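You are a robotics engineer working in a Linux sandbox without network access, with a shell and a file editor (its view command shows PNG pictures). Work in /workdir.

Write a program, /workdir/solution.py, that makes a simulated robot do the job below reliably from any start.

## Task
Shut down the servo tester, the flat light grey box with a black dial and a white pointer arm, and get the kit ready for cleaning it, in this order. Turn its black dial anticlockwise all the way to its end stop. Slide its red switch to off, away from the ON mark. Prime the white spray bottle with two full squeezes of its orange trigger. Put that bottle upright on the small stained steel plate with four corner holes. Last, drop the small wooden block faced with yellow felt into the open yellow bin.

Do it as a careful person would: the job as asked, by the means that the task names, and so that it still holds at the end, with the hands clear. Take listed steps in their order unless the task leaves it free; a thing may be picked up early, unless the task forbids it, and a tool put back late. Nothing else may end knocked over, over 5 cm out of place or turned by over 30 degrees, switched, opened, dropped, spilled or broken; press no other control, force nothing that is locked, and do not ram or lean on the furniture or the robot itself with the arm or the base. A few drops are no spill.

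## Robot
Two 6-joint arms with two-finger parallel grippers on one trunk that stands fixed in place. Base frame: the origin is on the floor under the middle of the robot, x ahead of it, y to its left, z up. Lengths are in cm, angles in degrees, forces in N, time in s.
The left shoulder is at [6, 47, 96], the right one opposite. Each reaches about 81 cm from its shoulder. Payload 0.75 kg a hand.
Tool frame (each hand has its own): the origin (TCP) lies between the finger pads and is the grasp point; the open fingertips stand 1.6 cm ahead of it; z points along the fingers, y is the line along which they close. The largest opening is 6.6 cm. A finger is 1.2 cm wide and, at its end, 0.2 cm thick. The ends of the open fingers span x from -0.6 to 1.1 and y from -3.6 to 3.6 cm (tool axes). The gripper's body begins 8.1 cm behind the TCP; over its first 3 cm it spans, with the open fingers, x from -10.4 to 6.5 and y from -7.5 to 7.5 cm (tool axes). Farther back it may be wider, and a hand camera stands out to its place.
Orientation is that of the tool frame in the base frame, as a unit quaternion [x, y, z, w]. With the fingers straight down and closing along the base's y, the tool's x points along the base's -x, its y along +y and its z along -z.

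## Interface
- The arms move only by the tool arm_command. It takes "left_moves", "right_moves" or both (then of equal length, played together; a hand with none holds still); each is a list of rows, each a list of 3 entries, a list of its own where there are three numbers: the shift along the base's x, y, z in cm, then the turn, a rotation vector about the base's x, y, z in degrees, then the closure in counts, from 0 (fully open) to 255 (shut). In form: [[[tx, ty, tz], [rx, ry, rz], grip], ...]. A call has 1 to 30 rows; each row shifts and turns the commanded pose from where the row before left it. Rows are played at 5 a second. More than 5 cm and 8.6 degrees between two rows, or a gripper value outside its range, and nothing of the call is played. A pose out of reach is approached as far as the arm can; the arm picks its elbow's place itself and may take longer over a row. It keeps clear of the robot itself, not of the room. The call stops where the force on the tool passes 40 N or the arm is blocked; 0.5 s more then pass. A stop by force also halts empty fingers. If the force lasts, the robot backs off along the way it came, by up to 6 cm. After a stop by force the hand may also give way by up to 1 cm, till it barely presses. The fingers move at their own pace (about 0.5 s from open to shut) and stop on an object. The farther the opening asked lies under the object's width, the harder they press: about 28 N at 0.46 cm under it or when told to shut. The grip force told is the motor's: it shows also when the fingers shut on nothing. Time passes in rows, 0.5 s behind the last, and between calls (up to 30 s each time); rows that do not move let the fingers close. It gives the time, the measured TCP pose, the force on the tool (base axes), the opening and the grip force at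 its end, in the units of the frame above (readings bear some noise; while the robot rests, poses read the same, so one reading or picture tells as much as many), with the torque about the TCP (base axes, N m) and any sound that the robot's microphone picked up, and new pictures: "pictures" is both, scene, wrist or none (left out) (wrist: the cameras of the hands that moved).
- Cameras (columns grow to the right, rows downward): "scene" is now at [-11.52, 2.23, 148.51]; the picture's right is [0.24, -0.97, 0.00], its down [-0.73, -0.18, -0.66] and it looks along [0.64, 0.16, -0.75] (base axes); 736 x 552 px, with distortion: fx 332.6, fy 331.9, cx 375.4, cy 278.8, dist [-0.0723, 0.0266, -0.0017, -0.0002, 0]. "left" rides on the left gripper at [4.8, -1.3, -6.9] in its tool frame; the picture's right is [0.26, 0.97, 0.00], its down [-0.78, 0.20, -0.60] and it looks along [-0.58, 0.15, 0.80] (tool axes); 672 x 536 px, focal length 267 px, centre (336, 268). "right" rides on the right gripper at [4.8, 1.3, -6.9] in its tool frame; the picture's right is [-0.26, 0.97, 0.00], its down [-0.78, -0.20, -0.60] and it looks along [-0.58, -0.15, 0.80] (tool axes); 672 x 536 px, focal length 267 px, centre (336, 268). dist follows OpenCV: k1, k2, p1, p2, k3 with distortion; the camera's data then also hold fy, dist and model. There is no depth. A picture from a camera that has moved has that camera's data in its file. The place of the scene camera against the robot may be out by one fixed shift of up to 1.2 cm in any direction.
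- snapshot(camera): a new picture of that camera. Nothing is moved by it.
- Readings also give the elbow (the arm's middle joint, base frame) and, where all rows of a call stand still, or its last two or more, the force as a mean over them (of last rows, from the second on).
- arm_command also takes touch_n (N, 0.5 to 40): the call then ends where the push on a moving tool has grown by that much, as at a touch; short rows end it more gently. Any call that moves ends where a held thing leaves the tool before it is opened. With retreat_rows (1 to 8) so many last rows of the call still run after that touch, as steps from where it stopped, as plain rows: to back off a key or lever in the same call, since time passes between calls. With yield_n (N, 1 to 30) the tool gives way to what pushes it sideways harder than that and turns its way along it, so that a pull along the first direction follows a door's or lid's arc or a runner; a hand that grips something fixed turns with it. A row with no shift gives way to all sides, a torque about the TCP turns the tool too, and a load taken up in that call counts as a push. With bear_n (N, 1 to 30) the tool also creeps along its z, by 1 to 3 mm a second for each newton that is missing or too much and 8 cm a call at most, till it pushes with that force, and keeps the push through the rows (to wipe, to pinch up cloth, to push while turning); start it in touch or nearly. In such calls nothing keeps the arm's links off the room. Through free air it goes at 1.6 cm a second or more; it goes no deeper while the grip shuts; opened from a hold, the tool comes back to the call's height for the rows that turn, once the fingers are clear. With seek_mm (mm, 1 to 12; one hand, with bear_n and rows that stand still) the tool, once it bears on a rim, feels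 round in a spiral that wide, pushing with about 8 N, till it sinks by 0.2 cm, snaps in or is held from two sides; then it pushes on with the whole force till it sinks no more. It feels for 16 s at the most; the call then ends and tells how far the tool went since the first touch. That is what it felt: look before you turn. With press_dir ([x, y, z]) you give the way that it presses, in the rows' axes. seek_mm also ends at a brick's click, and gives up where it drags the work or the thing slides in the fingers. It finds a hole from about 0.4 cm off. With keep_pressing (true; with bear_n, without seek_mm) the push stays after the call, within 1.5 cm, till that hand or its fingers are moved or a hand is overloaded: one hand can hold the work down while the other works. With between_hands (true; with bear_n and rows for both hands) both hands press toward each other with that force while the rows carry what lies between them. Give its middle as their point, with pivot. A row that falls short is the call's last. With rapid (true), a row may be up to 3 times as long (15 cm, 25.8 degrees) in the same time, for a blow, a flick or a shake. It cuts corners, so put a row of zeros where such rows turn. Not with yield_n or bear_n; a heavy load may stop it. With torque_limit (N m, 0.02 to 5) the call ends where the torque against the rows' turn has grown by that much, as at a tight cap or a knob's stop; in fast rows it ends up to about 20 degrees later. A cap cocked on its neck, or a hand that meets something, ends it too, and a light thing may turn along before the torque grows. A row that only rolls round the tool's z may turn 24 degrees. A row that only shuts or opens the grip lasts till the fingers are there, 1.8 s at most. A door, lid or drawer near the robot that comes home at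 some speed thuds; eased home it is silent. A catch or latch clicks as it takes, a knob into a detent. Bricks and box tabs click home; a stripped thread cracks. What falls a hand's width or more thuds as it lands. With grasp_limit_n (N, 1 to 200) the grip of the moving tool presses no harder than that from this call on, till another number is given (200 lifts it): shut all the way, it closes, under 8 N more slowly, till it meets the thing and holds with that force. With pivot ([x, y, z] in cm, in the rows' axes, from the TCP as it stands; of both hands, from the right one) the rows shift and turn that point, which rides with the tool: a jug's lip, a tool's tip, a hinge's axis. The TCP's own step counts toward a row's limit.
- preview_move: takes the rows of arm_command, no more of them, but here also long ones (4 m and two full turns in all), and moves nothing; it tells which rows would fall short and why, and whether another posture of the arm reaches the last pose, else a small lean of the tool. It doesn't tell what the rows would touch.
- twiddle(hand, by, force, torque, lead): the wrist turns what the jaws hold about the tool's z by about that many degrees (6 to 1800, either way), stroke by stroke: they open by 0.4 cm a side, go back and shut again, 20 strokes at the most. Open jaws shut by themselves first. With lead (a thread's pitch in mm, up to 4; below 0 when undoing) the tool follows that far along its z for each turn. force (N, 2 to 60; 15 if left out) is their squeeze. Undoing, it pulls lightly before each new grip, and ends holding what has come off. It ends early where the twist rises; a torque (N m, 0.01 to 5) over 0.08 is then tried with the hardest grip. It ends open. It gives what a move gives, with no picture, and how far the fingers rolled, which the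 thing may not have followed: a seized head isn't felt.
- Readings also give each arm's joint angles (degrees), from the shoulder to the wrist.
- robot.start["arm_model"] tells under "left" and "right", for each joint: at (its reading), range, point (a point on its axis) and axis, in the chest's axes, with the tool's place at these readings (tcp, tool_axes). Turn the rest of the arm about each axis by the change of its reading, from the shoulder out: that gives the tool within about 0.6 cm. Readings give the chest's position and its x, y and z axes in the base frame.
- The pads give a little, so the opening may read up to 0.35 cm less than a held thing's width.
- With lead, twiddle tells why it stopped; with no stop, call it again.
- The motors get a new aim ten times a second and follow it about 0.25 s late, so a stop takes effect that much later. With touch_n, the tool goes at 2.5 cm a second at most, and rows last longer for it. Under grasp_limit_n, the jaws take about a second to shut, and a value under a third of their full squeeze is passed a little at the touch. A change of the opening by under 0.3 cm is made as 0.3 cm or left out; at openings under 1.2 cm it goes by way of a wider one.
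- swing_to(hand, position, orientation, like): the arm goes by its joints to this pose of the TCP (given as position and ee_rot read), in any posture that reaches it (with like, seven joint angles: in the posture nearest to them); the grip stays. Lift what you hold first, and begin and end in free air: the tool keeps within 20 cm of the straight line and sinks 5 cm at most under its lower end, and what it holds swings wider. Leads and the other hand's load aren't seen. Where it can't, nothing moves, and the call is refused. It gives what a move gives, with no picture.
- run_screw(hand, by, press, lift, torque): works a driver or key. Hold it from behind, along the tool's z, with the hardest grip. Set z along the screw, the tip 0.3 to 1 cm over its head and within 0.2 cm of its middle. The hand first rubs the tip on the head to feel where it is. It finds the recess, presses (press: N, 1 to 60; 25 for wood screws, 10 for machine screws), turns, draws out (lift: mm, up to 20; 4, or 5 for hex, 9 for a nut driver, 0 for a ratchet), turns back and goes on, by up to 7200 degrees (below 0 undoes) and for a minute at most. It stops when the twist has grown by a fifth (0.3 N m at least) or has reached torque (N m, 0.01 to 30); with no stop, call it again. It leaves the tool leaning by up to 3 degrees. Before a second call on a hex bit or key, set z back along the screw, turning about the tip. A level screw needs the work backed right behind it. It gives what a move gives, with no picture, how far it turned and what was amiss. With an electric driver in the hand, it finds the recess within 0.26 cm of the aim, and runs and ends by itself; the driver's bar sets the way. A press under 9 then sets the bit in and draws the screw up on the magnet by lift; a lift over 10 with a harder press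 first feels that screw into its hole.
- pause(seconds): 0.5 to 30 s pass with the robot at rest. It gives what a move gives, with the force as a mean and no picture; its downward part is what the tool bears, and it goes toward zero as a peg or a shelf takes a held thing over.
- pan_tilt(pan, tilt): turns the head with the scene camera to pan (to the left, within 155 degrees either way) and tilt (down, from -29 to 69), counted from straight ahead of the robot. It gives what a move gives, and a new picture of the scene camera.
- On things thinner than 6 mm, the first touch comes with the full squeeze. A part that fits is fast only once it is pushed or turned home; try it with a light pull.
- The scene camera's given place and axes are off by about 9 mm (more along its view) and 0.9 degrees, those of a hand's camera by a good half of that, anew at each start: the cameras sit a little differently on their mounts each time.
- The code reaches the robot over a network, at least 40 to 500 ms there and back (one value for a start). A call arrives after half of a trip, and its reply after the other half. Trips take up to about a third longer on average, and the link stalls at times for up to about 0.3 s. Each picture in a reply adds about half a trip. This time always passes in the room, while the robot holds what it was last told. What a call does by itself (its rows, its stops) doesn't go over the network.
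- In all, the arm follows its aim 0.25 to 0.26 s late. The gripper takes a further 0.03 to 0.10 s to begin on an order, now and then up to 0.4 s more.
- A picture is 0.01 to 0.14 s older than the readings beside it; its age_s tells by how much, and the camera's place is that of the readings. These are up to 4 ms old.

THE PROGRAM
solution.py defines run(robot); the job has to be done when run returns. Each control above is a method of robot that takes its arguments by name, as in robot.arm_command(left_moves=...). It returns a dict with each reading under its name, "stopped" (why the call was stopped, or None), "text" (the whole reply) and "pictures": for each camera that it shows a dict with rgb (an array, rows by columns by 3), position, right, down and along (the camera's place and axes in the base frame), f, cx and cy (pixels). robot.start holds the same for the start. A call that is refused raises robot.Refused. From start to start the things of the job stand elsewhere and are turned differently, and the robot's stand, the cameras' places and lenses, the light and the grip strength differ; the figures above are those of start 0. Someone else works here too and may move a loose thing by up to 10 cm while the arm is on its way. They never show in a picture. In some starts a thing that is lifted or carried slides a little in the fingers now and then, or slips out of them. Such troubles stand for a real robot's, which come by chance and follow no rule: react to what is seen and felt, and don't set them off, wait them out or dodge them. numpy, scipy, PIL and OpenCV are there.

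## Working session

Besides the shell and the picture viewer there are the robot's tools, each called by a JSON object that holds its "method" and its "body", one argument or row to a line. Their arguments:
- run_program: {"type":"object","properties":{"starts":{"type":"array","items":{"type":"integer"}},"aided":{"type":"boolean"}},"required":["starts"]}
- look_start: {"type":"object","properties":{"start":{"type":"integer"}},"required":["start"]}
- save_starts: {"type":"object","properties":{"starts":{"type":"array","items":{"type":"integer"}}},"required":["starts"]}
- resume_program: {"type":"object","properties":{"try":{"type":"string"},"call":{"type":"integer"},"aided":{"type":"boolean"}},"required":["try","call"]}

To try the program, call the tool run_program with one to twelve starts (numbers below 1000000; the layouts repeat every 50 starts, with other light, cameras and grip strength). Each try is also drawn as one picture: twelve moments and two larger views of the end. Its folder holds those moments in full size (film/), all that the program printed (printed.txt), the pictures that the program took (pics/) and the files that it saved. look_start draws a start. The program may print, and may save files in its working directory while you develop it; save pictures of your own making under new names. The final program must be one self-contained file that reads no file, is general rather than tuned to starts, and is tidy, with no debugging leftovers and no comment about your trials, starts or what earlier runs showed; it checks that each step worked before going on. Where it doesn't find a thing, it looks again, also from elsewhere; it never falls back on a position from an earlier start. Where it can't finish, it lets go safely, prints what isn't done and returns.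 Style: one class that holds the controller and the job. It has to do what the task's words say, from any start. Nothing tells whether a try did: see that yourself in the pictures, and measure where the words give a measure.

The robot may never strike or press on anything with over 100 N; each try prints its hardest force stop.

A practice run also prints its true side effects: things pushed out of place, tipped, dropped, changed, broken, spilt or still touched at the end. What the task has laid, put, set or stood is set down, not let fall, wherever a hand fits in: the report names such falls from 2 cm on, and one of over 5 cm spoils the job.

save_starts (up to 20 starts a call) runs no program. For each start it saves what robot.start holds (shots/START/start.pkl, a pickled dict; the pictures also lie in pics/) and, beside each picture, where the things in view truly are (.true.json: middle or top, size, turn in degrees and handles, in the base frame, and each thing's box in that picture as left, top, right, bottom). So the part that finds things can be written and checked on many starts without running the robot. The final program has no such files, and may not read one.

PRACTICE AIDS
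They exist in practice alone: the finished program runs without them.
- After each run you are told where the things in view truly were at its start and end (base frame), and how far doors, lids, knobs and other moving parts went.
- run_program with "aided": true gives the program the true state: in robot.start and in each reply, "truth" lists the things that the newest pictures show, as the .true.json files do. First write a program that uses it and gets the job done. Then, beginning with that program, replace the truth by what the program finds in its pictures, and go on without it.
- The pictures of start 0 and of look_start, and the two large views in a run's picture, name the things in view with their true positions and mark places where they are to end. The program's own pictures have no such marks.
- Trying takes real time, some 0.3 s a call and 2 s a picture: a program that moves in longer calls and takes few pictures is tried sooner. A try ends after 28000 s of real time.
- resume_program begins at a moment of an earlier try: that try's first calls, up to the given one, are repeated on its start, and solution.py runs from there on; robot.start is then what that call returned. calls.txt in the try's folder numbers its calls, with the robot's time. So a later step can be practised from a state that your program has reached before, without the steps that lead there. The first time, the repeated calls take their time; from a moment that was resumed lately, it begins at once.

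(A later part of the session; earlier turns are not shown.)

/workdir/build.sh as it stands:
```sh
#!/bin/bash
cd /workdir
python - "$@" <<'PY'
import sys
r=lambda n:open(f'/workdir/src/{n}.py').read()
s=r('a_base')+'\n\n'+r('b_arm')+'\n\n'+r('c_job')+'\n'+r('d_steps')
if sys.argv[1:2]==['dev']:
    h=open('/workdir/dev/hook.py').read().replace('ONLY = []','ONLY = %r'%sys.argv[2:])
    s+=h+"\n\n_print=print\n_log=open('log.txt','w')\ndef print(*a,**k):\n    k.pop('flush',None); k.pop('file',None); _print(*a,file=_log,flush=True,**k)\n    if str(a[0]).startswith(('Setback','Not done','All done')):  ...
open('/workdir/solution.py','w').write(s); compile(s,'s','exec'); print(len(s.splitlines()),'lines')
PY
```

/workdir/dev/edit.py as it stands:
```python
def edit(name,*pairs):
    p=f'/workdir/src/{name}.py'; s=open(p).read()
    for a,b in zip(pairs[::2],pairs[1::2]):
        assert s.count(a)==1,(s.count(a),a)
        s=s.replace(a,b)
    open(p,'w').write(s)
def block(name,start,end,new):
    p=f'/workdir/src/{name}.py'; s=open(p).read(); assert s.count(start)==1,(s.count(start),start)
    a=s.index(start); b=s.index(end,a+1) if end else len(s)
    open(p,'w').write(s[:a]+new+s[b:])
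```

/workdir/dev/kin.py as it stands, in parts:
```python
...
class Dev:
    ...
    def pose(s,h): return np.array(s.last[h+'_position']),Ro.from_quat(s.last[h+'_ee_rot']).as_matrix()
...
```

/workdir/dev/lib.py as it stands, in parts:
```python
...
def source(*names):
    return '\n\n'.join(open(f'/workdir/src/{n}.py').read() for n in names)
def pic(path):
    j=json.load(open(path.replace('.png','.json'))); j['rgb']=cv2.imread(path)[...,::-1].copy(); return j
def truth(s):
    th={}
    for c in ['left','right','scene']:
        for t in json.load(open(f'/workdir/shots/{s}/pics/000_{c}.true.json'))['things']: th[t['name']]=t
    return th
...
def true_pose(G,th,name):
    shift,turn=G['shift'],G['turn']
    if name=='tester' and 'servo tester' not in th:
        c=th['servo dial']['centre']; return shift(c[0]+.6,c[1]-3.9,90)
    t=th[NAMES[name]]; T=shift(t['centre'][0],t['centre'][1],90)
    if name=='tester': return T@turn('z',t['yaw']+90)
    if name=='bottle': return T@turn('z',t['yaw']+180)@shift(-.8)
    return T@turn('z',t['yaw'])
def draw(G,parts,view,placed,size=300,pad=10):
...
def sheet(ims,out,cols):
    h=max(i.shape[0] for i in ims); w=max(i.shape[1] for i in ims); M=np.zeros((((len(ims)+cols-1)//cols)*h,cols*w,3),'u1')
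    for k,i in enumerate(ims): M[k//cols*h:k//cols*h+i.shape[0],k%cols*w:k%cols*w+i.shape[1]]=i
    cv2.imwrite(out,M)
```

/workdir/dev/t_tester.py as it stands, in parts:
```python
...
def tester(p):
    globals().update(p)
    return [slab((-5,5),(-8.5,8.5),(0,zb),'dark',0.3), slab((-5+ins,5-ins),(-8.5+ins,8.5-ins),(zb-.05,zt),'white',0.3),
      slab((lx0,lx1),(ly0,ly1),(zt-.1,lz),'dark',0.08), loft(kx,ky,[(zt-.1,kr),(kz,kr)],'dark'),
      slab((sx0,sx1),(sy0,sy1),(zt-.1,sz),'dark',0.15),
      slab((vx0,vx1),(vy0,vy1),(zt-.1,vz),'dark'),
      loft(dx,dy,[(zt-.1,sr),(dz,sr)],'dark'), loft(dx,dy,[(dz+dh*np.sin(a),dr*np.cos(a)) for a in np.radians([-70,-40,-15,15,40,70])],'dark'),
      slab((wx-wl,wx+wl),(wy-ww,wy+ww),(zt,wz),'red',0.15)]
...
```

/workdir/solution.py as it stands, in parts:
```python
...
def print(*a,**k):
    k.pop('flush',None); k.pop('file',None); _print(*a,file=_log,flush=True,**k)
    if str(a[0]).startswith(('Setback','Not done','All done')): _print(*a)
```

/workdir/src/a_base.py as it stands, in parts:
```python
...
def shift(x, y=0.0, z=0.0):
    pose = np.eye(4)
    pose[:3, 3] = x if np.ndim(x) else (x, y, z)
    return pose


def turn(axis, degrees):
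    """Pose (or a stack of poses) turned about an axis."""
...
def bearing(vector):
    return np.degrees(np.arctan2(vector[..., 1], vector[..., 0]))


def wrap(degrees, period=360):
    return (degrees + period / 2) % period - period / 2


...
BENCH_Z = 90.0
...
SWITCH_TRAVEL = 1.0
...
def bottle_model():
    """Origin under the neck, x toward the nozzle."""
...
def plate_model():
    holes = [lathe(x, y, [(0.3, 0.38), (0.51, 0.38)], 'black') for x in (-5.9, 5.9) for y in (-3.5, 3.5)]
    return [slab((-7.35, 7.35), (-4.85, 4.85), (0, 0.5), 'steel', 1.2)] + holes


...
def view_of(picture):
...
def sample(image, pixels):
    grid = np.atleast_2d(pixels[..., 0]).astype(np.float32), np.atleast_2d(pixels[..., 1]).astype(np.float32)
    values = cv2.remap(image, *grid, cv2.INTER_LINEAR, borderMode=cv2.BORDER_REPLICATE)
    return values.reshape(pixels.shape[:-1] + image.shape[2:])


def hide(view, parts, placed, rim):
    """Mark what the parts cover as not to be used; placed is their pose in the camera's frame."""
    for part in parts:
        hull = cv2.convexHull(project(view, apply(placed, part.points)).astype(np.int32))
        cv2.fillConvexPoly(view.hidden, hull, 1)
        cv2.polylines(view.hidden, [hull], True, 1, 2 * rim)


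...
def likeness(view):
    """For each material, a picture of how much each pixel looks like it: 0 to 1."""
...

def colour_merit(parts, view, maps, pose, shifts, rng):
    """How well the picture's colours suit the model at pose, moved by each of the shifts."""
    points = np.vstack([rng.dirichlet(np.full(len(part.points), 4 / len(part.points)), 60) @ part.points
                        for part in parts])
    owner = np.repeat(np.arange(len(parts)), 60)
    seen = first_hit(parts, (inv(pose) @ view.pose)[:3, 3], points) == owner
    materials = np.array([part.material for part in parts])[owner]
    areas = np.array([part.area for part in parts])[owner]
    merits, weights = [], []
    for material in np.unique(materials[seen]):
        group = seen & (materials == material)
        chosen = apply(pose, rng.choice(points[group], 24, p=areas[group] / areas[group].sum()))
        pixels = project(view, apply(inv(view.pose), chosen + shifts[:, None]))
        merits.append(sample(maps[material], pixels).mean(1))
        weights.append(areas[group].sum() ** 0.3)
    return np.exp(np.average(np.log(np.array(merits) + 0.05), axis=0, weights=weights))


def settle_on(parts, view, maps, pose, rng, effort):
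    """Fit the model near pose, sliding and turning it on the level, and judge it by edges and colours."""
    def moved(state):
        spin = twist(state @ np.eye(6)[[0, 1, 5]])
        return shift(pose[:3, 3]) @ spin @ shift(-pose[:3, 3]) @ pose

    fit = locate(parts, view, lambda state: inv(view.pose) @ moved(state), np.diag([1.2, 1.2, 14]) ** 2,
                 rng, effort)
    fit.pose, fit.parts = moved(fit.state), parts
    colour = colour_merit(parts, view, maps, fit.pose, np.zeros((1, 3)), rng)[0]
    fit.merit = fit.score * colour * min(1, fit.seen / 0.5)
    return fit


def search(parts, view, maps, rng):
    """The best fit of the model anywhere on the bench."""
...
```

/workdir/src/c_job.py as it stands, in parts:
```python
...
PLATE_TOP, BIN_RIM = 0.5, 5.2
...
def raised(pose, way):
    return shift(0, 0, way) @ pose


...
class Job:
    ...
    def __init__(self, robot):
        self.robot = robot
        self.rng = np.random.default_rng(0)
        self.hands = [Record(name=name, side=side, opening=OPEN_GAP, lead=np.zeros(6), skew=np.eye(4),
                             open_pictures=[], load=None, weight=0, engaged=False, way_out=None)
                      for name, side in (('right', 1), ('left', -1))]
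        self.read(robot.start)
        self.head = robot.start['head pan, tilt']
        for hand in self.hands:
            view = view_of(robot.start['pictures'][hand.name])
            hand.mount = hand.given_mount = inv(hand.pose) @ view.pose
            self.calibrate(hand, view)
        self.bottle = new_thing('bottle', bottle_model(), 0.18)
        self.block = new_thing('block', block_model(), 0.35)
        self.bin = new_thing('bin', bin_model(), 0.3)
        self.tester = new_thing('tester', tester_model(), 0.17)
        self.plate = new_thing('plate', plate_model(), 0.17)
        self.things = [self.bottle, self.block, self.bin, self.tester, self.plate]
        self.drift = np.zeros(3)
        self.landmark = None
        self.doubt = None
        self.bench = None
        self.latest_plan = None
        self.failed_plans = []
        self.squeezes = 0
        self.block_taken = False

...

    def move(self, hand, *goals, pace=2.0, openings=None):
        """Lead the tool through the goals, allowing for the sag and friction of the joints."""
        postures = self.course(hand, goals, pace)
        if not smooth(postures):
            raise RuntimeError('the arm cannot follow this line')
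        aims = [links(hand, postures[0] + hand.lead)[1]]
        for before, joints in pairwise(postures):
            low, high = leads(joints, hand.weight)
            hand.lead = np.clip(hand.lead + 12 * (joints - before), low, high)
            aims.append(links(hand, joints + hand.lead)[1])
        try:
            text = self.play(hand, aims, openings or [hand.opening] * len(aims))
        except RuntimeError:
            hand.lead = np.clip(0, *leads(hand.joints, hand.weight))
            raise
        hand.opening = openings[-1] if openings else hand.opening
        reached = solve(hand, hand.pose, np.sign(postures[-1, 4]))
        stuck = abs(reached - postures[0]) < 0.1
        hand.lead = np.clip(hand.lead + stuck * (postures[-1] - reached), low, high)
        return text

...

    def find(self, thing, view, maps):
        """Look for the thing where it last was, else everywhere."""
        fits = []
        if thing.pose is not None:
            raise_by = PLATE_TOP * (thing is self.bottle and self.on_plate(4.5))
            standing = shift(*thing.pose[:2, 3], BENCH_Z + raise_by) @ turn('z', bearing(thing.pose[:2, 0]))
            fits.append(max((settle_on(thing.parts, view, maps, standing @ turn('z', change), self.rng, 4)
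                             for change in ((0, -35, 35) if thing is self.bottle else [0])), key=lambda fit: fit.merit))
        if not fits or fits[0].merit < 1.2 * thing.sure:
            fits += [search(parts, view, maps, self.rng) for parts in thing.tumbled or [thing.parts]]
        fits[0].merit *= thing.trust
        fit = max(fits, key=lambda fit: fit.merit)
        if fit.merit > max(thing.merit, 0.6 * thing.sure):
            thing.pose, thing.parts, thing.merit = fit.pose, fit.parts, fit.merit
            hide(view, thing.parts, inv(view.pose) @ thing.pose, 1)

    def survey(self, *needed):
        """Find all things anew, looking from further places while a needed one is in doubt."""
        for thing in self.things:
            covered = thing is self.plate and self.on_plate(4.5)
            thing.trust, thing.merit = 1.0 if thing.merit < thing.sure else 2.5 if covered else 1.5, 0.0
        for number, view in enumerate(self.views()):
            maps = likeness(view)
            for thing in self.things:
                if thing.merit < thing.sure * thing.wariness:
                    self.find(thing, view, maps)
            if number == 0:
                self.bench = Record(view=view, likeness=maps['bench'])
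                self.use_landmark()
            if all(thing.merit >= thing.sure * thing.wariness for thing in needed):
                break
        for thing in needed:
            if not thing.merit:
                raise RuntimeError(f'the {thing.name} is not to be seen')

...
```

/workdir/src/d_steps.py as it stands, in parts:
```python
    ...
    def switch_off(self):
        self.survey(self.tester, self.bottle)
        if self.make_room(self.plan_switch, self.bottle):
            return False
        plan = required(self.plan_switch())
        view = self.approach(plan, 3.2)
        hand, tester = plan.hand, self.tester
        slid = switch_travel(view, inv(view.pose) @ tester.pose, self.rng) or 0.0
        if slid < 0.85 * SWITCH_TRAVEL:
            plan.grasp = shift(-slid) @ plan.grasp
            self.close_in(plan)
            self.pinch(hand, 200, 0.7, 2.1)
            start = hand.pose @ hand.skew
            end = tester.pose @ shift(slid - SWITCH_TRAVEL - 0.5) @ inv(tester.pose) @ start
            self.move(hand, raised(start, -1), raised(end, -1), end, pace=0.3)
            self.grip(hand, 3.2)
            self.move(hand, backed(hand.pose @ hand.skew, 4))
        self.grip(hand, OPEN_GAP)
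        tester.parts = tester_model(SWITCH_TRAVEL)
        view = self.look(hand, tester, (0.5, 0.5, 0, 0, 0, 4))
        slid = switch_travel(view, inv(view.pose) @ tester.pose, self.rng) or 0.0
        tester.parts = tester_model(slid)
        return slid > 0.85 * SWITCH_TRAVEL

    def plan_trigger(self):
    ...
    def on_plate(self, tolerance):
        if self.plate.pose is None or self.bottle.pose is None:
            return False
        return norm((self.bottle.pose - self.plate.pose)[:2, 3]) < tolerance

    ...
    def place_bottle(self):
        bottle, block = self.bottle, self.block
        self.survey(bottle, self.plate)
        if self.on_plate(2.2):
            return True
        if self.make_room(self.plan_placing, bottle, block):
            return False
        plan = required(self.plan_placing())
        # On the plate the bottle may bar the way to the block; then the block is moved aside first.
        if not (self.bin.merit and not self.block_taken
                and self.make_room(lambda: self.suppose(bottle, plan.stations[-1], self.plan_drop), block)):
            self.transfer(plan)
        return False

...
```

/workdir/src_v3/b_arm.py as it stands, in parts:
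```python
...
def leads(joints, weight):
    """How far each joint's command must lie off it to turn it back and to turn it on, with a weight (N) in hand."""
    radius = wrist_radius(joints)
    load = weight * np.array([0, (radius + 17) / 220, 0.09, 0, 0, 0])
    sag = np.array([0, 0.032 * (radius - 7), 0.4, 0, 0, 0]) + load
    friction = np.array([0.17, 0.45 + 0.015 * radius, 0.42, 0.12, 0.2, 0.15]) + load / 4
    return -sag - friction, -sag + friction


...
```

View /workdir/m.png

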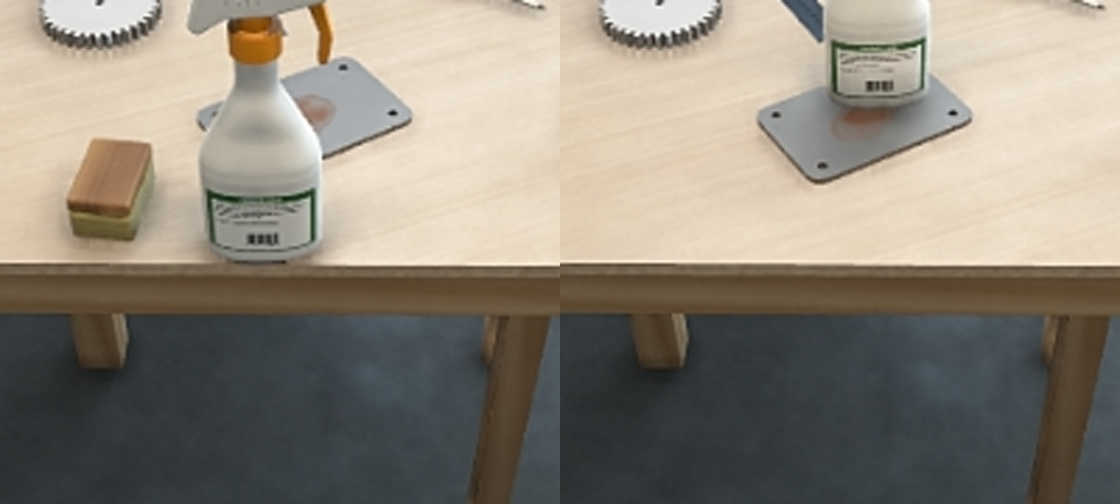

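```bash
cd /workdir && python - <<'EOF'
import sys; sys.path.insert(0,'dev')
from edit import *
edit('b_arm','0.2, 0.15]) + load / 4','0.2, 0.15]) + abs(load) / 4')
edit('c_job','''    def move(self, hand, *goals, pace=2.0, openings=None):
        """Lead the tool through the goals, allowing for the sag and friction of the joints."""''','''    def move(self, hand, *goals, pace=2.0, openings=None, press=0):
        """Lead the tool through the goals, allowing for the joints' sag and friction; press is a downward force."""''',
'low, high = leads(joints, hand.weight)','low, high = leads(joints, hand.weight - press)')
edit('d_steps','''            self.move(hand, raised(start, -1), raised(end, -1), end, pace=0.3)
''','''            self.move(hand, start, start, start, end, pace=0.3, press=9)
            self.move(hand, end)
''','SWITCH_TRAVEL - 0.5)','SWITCH_TRAVEL - 0.4)')
EOF
./build.sh dev slide
cat > dev/t_pl.py <<'EOF'
import sys,re; sys.path.insert(0,'/workdir/dev')
from lib import *
exec(source('a_base','b_arm','c_job')+'\n'+source('d_steps'))
rng=np.random.default_rng(0); ims=[]
for n in ('005','131','175'):
    v=view_of(pic(f'runs/036_start67/pics/{n}_scene.png')); maps=likeness(v)
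    b=search(bottle_model(),v,maps,rng); hide(v,b.parts,inv(v.pose)@b.pose,1); P=plate_model()
    s=search(P,v,maps,rng); print(n,'search %.2f %.2f'%(s.merit,s.score),s.pose[:2,3],bearing(s.pose[:2,0]))
    for T in (shift(63.6,3,90)@turn('z',123),shift(67,2.6,90)@turn('z',33)):
        f=settle_on(P,v,maps,T,rng,4); print('   %.2f %.2f %.2f'%(f.merit,f.score,f.seen),f.pose[:2,3],bearing(f.pose[:2,0])); ims.append(draw(globals(),P,v,inv(v.pose)@f.pose,300,10))
sheet(ims,'m.png',4)
EOF
OMP_NUM_THREADS=1 python dev/t_pl.py
```

```text
1592 lines
005 search 0.26 0.61 [67.13  2.65] 33.72895470680329
   0.30 0.66 0.54 [64.2   3.61] 124.300157154451
   0.23 0.60 0.54 [67.14  2.63] 33.25507385451812
131 search 0.26 0.58 [67.15  2.64] 33.39658732530276
   0.19 0.65 0.53 [64.13  3.54] 125.33367655432012
   0.24 0.58 0.54 [67.13  2.64] 33.377518599388765
175 search 0.17 0.60 [63.96  4.05] 122.26136163459688
   0.10 0.57 0.77 [64.05  3.98] 121.91574482652551
   0.11 0.41 0.74 [67.16  2.6 ] 32.83837010561051
```

{"method": "run_program", "body": {
  "starts": [52,59,13],
  "aided": true
}}

```text
start 52: the program ran to its end; ended at 36 s after 27 calls; force stops 0; side effects: none; picture: runs/037_start52/film.png
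truly, at the start (base frame, cm): servo dial middle [52.4, -41.1, 94.3], turned to 80.0 degrees (shut 0.0, open 120.0); servo tester switch middle [50.6, -37.6, 93.8], slid to 1.0 (shut 0.0, open 1.0); flux remover bottle trigger middle [55.4, -26.0, 108.0], turned to -0.0 degrees (shut 0.0, open 20.0); flux remover bottle middle [56.9, -28.7, 101.2], turned -61.0 degrees; steel plate middle [57.0, -3.0, 90.2], turned -90.0 degrees; felt block middle [45.6, 0.6, 91.8], turned 73.0 degrees; parts bin middle [55.8, 21.4, 92.6], turned -28.0 degrees; vice screw bar middle [33.6, 62.0, 94.6], turned to 0.0 degrees (shut 0.0, open 200.0); vice jaw middle [41.1, 62.0, 97.0], slid to 0.0 (shut 0.0, open 8.0); sanding block middle [49.0, 41.0, 91.5], turned -85.0 degrees; printed panel middle [62.0, 41.0, 90.6], turned -87.0 degrees
truly, at the end (base frame, cm): servo dial middle [51.9, -41.1, 94.3], turned to 80.0 degrees (shut 0.0, open 120.0); servo tester switch middle [49.1, -37.6, 93.8], slid to -0.0 (shut 0.0, open 1.0); flux remover bottle trigger middle [55.4, -26.0, 108.0], turned to -0.0 degrees (shut 0.0, open 20.0); flux remover bottle middle [56.9, -28.7, 101.2], turned -61.0 degrees; steel plate middle [57.0, -3.0, 90.2], turned -90.0 degrees; felt block middle [45.6, 0.6, 91.8], turned 73.0 degrees; parts bin middle [55.8, 21.4, 92.6], turned -28.0 degrees; vice screw bar middle [33.6, 62.0, 94.6], turned to 0.0 degrees (shut 0.0, open 200.0); vice jaw middle [41.1, 62.0, 97.0], slid to 0.0 (shut 0.0, open 8.0); sweep key middle [49.0, -44.2, 93.4], slid to -0.0 (shut 0.0, open 0.2); servo horn middle [53.1, -49.8, 95.8], turned to 20.0 degrees (shut -70.0, open 70.0); sanding block middle [49.0, 41.0, 91.5], turned -85.0 degrees; servo tester middle [52.5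, -45.0, 92.7], turned -90.0 degrees
truly, parts that move: servo dial turns from 0 (shut) to 120 (open) degrees: 80 at the start, 80 to 80 on the way, 80 at the end; servo tester switch slides from 0 (shut) to 10 (open) mm: 10 at the start, -0 to 10 on the way, -0 at the end; flux remover bottle trigger turns from 0 (shut) to 20 (open) degrees: -0 at the start, -0 to -0 on the way, -0 at the end; vice screw bar turns from 0 (shut) to 200 (open) degrees: 0 at the start, 0 to 0 on the way, 0 at the end; vice jaw slides from 0 (shut) to 80 (open) mm: 0 at the start, 0 to 0 on the way, 0 at the end; servo horn turns from -70 (shut) to 70 (open) degrees: 20 at the start, 20 to 20 on the way, 20 at the end; sweep key slides from 0 (shut) to 2 (open) mm: -0 at the start, -0 to -0 on the way, -0 at the end; test key slides from 0 (shut) to 2 (open) mm: -0 at the start, -0 to -0 on the way, -0 at the end
All done.

start 59: the program ran to its end; ended at 37 s after 31 calls; force stops 0; side effects: none; picture: runs/037_start59/film.png
truly, at the start (base frame, cm): servo dial middle [57.4, -26.1, 94.3], turned to 80.0 degrees (shut 0.0, open 120.0); servo tester switch middle [55.6, -22.6, 93.8], slid to 1.0 (shut 0.0, open 1.0); flux remover bottle middle [56.2, -6.4, 101.2], turned 173.0 degrees; steel plate middle [59.5, 14.4, 90.2], turned -90.0 degrees; felt block middle [50.7, 20.6, 91.8], turned 96.0 degrees; parts bin middle [55.5, 35.4, 92.6], turned 24.0 degrees; wire brush middle [51.5, -82.0, 92.0], turned -88.0 degrees
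truly, at the end (base frame, cm): servo dial middle [56.9, -26.3, 94.3], turned to 80.0 degrees (shut 0.0, open 120.0); servo tester switch middle [54.0, -22.8, 93.8], slid to -0.0 (shut 0.0, open 1.0); flux remover bottle middle [56.2, -6.4, 101.2], turned 173.0 degrees; steel plate middle [59.5, 14.4, 90.2], turned -90.0 degrees; felt block middle [50.7, 20.6, 91.8], turned 96.0 degrees; parts bin middle [55.5, 35.4, 92.6], turned 24.0 degrees; vice screw bar middle [38.6, 77.0, 94.6], turned to 0.0 degrees (shut 0.0, open 200.0); vice jaw middle [46.1, 77.0, 97.0], slid to 0.0 (shut 0.0, open 8.0); sanding block middle [54.0, 56.0, 91.5], turned -85.0 degrees; servo horn middle [58.3, -35.0, 95.8], turned to 20.0 degrees (shut -70.0, open 70.0); sweep key middle [54.1, -29.4, 93.4], slid to -0.0 (shut 0.0, open 0.2); servo tester middle [57.6, -30.2, 92.7], turned -89.0 degrees
truly, parts that move: servo dial turns from 0 (shut) to 120 (open) degrees: 80 at the start, 80 to 80 on the way, 80 at the end; servo tester switch slides from 0 (shut) to 10 (open) mm: 10 at the start, -0 to 10 on the way, -0 at the end; servo horn turns from -70 (shut) to 70 (open) degrees: 20 at the start, 20 to 20 on the way, 20 at the end; sweep key slides from 0 (shut) to 2 (open) mm: -0 at the start, -0 to -0 on the way, -0 at the end; vice screw bar turns from 0 (shut) to 200 (open) degrees: 0 at the start, 0 to 0 on the way, 0 at the end; vice jaw slides from 0 (shut) to 80 (open) mm: 0 at the start, 0 to 0 on the way, 0 at the end; test key slides from 0 (shut) to 2 (open) mm: -0 at the start, -0 to -0 on the way, -0 at the end
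All done.

start 13: the program ran to its end; ended at 43 s after 30 calls; force stops 0; side effects: none; picture: runs/037_start13/film.png
truly, at the start (base frame, cm): servo dial middle [57.4, -21.1, 94.3], turned to 80.0 degrees (shut 0.0, open 120.0); servo tester switch middle [55.6, -17.6, 93.8], slid to 1.0 (shut 0.0, open 1.0); flux remover bottle trigger middle [54.7, -1.1, 108.0], turned to -0.0 degrees (shut 0.0, open 20.0); flux remover bottle middle [53.4, -3.8, 101.2], turned -116.0 degrees; steel plate middle [62.0, 17.0, 90.2], turned -90.0 degrees; felt block middle [51.7, 9.9, 91.8], turned -178.0 degrees; parts bin middle [61.4, 39.7, 92.6], turned 35.0 degrees; wire brush middle [51.5, -77.0, 92.0], turned -88.0 degrees
truly, at the end (base frame, cm): servo dial middle [56.9, -21.3, 94.3], turned to 80.0 degrees (shut 0.0, open 120.0); servo tester switch middle [54.1, -17.8, 93.8], slid to -0.0 (shut 0.0, open 1.0); flux remover bottle trigger middle [54.7, -1.1, 108.0], turned to -0.0 degrees (shut 0.0, open 20.0); flux remover bottle middle [53.4, -3.8, 101.2], turned -116.0 degrees; steel plate middle [62.0, 17.0, 90.2], turned -90.0 degrees; felt block middle [51.7, 9.9, 91.8], turned -178.0 degrees; parts bin middle [61.4, 39.7, 92.6], turned 35.0 degrees; sanding block middle [54.0, 61.0, 91.5], turned -85.0 degrees; vice screw bar middle [38.6, 82.0, 94.6], turned to 0.0 degrees (shut 0.0, open 200.0); vice jaw middle [46.1, 82.0, 97.0], slid to 0.0 (shut 0.0, open 8.0); servo horn middle [58.3, -30.0, 95.8], turned to 20.0 degrees (shut -70.0, open 70.0); sweep key middle [54.1, -24.4, 93.4], slid to -0.0 (shut 0.0, open 0.2); wire brush middle [51.5, -77.0, 92.0], turned -88.0 degrees
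truly, parts that move: servo dial turns from 0 (shut) to 120 (open) degrees: 80 at the start, 80 to 80 on the way, 80 at the end; servo tester switch slides from 0 (shut) to 10 (open) mm: 10 at the start, -0 to 10 on the way, -0 at the end; flux remover bottle trigger turns from 0 (shut) to 20 (open) degrees: -0 at the start, -0 to -0 on the way, -0 at the end; servo horn turns from -70 (shut) to 70 (open) degrees: 20 at the start, 20 to 20 on the way, 20 at the end; vice screw bar turns from 0 (shut) to 200 (open) degrees: 0 at the start, 0 to 0 on the way, 0 at the end; vice jaw slides from 0 (shut) to 80 (open) mm: 0 at the start, 0 to 0 on the way, 0 at the end; sweep key slides from 0 (shut) to 2 (open) mm: -0 at the start, -0 to -0 on the way, -0 at the end; test key slides from 0 (shut) to 2 (open) mm: -0 at the start, -0 to -0 on the way, -0 at the end
All done.
```

```bash
cd /workdir && python - <<'EOF'
import sys; sys.path.insert(0,'dev')
from edit import *
edit('a_base','def colour_merit(parts, view, maps, pose, shifts, rng):','def colour_merit(parts, view, maps, pose, shifts, rng, count=24):',
'4 / len(part.points)), 60) @ part.points','4 / len(part.points)), 3 * count) @ part.points',
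'np.repeat(np.arange(len(parts)), 60)','np.repeat(np.arange(len(parts)), 3 * count)',
'rng.choice(points[group], 24, p=','rng.choice(points[group], count, p=',
'np.zeros((1, 3)), rng)[0]','np.zeros((1, 3)), rng, 40 * effort)[0]')
block('c_job','    def find(self','    def survey(','''    def find(self, thing, view, maps):
        """Look for the thing where it last was, else everywhere. A half hidden plate fits in several ways."""
        fits = []
        if thing.pose is not None:
            raise_by = PLATE_TOP * (thing is self.bottle and self.on_plate(4.5))
            standing = shift(*thing.pose[:2, 3], BENCH_Z + raise_by) @ turn('z', bearing(thing.pose[:2, 0]))
            fits += [settle_on(thing.parts, view, maps, standing @ turn('z', change), self.rng, 4)
                     for change in ((0, -35, 35) if thing is self.bottle else [0])]
        if thing is self.plate or all(fit.merit < 1.2 * thing.sure for fit in fits):
            fits += [search(parts, view, maps, self.rng) for parts in thing.tumbled or [thing.parts]]
        for fit in fits:
            if thing.pose is not None and norm((fit.pose - thing.pose)[:2, 3]) < 6:
                fit.merit *= thing.trust
        fit = max(fits, key=lambda fit: fit.merit)
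        if fit.merit > max(thing.merit, 0.6 * thing.sure):
            thing.pose, thing.parts, thing.merit = fit.pose, fit.parts, fit.merit
            hide(view, thing.parts, inv(view.pose) @ thing.pose, 1)

''')
edit('c_job','''        self.squeezes = 0
''','''        self.slides = self.squeezes = 0
''')
edit('d_steps','''            start = hand.pose @ hand.skew
            end = tester.pose @ shift(slid - SWITCH_TRAVEL - 0.4) @ inv(tester.pose) @ start
            self.move(hand, start, start, start, end, pace=0.3, press=9)
            self.move(hand, end)
''','''            start, toward_on = hand.pose @ hand.skew, tester.pose[:3, 0]
            if self.slides:
                # A slide that fails drags the whole tester along; it is pushed back first.
                start = shift((slid + 1.2) * toward_on) @ start
                self.move(hand, start, pace=0.3)
                tester.pose, slid = shift(1.2 * toward_on) @ tester.pose, 0.0
            self.slides += 1
            end = shift((slid - SWITCH_TRAVEL - 0.4) * toward_on) @ start
            self.move(hand, start, start, start, end, pace=0.3, press=min(6 + 3 * self.slides, 15))
            self.move(hand, end)
''','''        return slid > 0.85 * SWITCH_TRAVEL
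''','''        if slid < 0.85 * SWITCH_TRAVEL:
            raise RuntimeError('the switch is not at off')
        return True
''')
EOF
OMP_NUM_THREADS=1 python dev/t_pl.py; cat dev/t_search.py | head -40
```

```text
005 search 0.26 0.61 [67.13  2.65] -146.23722845973433
   0.22 0.66 0.54 [64.2   3.61] 124.30039955659791
   0.25 0.60 0.54 [67.14  2.63] 33.248993453712565
131 search 0.25 0.58 [67.11  2.68] 34.11055050153822
   0.25 0.65 0.53 [64.13  3.54] 125.34301189865872
   0.23 0.58 0.54 [67.13  2.63] 33.274185588710864
175 search 0.16 0.43 [64.22  7.2 ] -147.77337444355317
   0.17 0.55 0.75 [64.05  3.96] 121.91902456499533
   0.11 0.41 0.73 [67.16  2.6 ] 32.85367311108271
import sys; sys.path.insert(0,'/workdir/dev')
from lib import *
exec(source('a_base','b_arm')); G=globals(); rng=np.random.default_rng(0)
models=dict(bottle=bottle_model(),block=block_model(),bin=bin_model(),tester=tester_model(),plate=plate_model())
ims=[]
for a in sys.argv[2:]:
    t0=time.time()
    if a.isdigit():
        s=int(a); st=pickle.load(open(f'shots/{s}/start.pkl','rb')); v=view_of(st['pictures']['scene'])
        for h,sd in (('left',-1),('right',1)):
            B=arm_balls(Record(side=sd),np.delete(st[h+'_joint angles'],2)); X=apply(inv(v.pose),B[:,:3])
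            for u,x,b in zip(project(v,X),X,B): cv2.circle(v.hidden,tuple(u.astype(int).tolist()),int((b[3]+1)*v.focus[0]/x[2]),1,-1)
    else: s=int(a.split('start')[1].split('/')[0])%50; v=view_of(pic(a))
    th=truth(s); out='%2d'%s
    maps=likeness(v)
    for n,parts in models.items():
        f=search(parts,v,maps,rng)
        try: T=true_pose(G,th,n)
        except KeyError: T=np.eye(4)
        def ok(f): return norm(f.pose[:2,3]-T[:2,3])<6 and abs(wrap(bearing(f.pose[:2,0])-bearing(T[:2,0]),360 if n in('bottle','tester') else 180))<12
        P=outline(parts,v,inv(v.pose)@T,200)[0]; vis=1-sample(v.hidden,project(v,apply(inv(v.pose)@T,P))).mean() if len(P) else 0
        e=(f.pose-T)[:2,3]; ey=wrap(bearing(f.pose[:2,0])-bearing(T[:2,0]),360 if n in('bottle','tester') else 180)
        out+=' | %s %s %.2f %4.1f %4.1f %3d'%(n[:3],'  ' if ok(f) else 'XX' if vis>.6 else '--',f.merit,*e,ey)
        if not ok(f) and vis>.6: ims+=[label(draw(G,parts,v,inv(v.pose)@f.pose,200),f'{s} {n} found'),label(draw(G,parts,v,inv(v.pose)@T,200),'true')]
        if f.merit>.15: hide(v,parts,inv(v.pose)@f.pose,1)
    print(out,'%.1f'%(time.time()-t0),flush=True)
if ims: sheet(ims,sys.argv[1],8)
```

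```bash
cd /workdir && cat > dev/t_pl2.py <<'EOF'
import sys,re; sys.path.insert(0,'/workdir/dev')
from lib import *
exec(source('a_base','b_arm','c_job')+'\n'+source('d_steps'))
rng=np.random.default_rng(0); P=plate_model(); B=bottle_model(); G=globals()
for run in sys.argv[1:]:
    s=int(run.split('start')[1]); T=true_pose(G,truth(s%50),'plate'); fs=sorted(glob.glob(run+'/pics/*_scene.png')); out='%3d'%s
    for f in fs[2],fs[-1]:
        v=view_of(pic(f)); maps=likeness(v); b=search(B,v,maps,rng); hide(v,B,inv(v.pose)@b.pose,1)
        for k in range(2):
            g=search(P,v,maps,rng); ok=norm((g.pose-T)[:2,3])<6.5 and abs(wrap(bearing(g.pose[:2,0])-bearing(T[:2,0]),180))<10
            out+=' | %s %.2f %.2f %.2f'%('  ' if ok else 'XX',g.merit,g.score,g.seen)
    print(out,flush=True)
EOF
python - <<'EOF'
import sys; sys.path.insert(0,'/workdir/dev')
from edit import *
edit('a_base','''        merits.append(sample(maps[material], pixels).mean(1))
''','''        share = 1 - 0.8 * sample(view.hidden, pixels)
        merits.append(np.average(sample(maps[material], pixels), axis=1, weights=share))
''')
EOF
export OMP_NUM_THREADS=1; (python dev/t_pl2.py runs/035_start{13,51,52,53,54,58,59,61} runs/034_start15 > o1.txt & python dev/t_pl2.py runs/036_start{67,68,70,71,75} runs/034_start{19,24} runs/033_start{6,23} > o2.txt; wait); cat o1.txt o2.txt
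```

```text
 13 |    0.33 0.63 1.00 |    0.35 0.63 1.00 |    0.29 0.69 0.80 |    0.23 0.68 0.80
 51 |    0.31 0.57 1.00 |    0.31 0.57 1.00 | XX 0.25 0.44 0.72 | XX 0.26 0.44 0.72
 52 |    0.26 0.57 1.00 |    0.26 0.58 1.00 | XX 0.24 0.54 0.66 | XX 0.21 0.54 0.66
 53 |    0.29 0.59 1.00 |    0.32 0.59 1.00 | XX 0.25 0.52 0.72 | XX 0.26 0.52 0.72
 54 |    0.29 0.52 1.00 |    0.25 0.52 1.00 |    0.25 0.55 0.83 |    0.24 0.54 0.83
 58 |    0.37 0.61 1.00 |    0.38 0.61 1.00 | XX 0.31 0.53 0.66 | XX 0.28 0.53 0.66
 59 |    0.30 0.57 1.00 |    0.32 0.57 1.00 |    0.31 0.63 0.81 |    0.30 0.62 0.82
 61 |    0.22 0.50 1.00 |    0.22 0.50 1.00 |    0.25 0.63 0.80 |    0.25 0.62 0.80
 15 |    0.29 0.58 1.00 |    0.30 0.59 1.00 |    0.27 0.59 0.81 |    0.30 0.59 0.82
 67 | XX 0.29 0.61 0.53 |    0.30 0.67 0.55 |    0.20 0.61 0.76 | XX 0.19 0.42 0.83
 68 |    0.37 0.61 1.00 |    0.35 0.62 1.00 |    0.36 0.61 0.84 |    0.35 0.60 0.84
 70 |    0.46 0.75 1.00 |    0.45 0.75 1.00 |    0.33 0.73 0.81 |    0.35 0.73 0.81
 71 |    0.26 0.59 1.00 |    0.24 0.58 1.00 |    0.33 0.60 0.81 |    0.32 0.60 0.79
 75 |    0.35 0.62 1.00 |    0.33 0.62 1.00 |    0.29 0.67 0.82 |    0.27 0.63 0.82
 19 |    0.35 0.66 0.65 |    0.37 0.66 0.65 |    0.29 0.69 0.82 |    0.29 0.70 0.82
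 24 |    0.23 0.52 1.00 |    0.24 0.53 1.00 | XX 0.22 0.45 0.68 |    0.20 0.45 0.82
  6 |    0.25 0.62 1.00 |    0.25 0.62 1.00 |    0.25 0.52 0.80 |    0.25 0.55 0.78
 23 |    0.28 0.59 1.00 |    0.29 0.58 1.00 |    0.27 0.61 0.79 |    0.27 0.58 0.78
```

```bash
cd /workdir && python - <<'EOF'
import sys; sys.path.insert(0,'dev')
from edit import *
block('c_job','    def find(self','    def survey(','''    def find(self, thing, view, maps):
        """Look for the thing where it last was and, if that leaves doubt, everywhere."""
        near, anywhere = [], []
        if thing.pose is not None:
            raise_by = PLATE_TOP * (thing is self.bottle and self.on_plate(4.5))
            standing = shift(*thing.pose[:2, 3], BENCH_Z + raise_by) @ turn('z', bearing(thing.pose[:2, 0]))
            near = [settle_on(thing.parts, view, maps, standing @ turn('z', change), self.rng, 4)
                    for change in ((0, -35, 35) if thing is self.bottle else [0])]
        if thing.trust == 1 or all(fit.merit < 1.2 * thing.sure for fit in near):
            anywhere = [search(parts, view, maps, self.rng) for parts in thing.tumbled or [thing.parts]]
        for fit in near:
            fit.merit *= thing.trust
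        fit = max(near + anywhere, key=lambda fit: fit.merit)
        if fit.merit > max(thing.merit, 0.6 * thing.sure):
            thing.pose, thing.parts, thing.merit = fit.pose, fit.parts, fit.merit
            hide(view, thing.parts, inv(view.pose) @ thing.pose, 1)
            if thing is self.plate and thing.trust == 1 and fit.seen < 0.7:
                # A half hidden plate fits in several ways.
                thing.merit = 0.7 * thing.sure

''')
edit('d_steps','''        self.survey(bottle, self.plate)
        if self.on_plate(2.2):
''','''        # What the first survey finds only from a hand, the second one places more truly.
        for _ in range(2):
            self.survey(bottle, self.plate)
        if self.on_plate(2.2):
''')
EOF
./build.sh dev
```

```text
1607 lines
```

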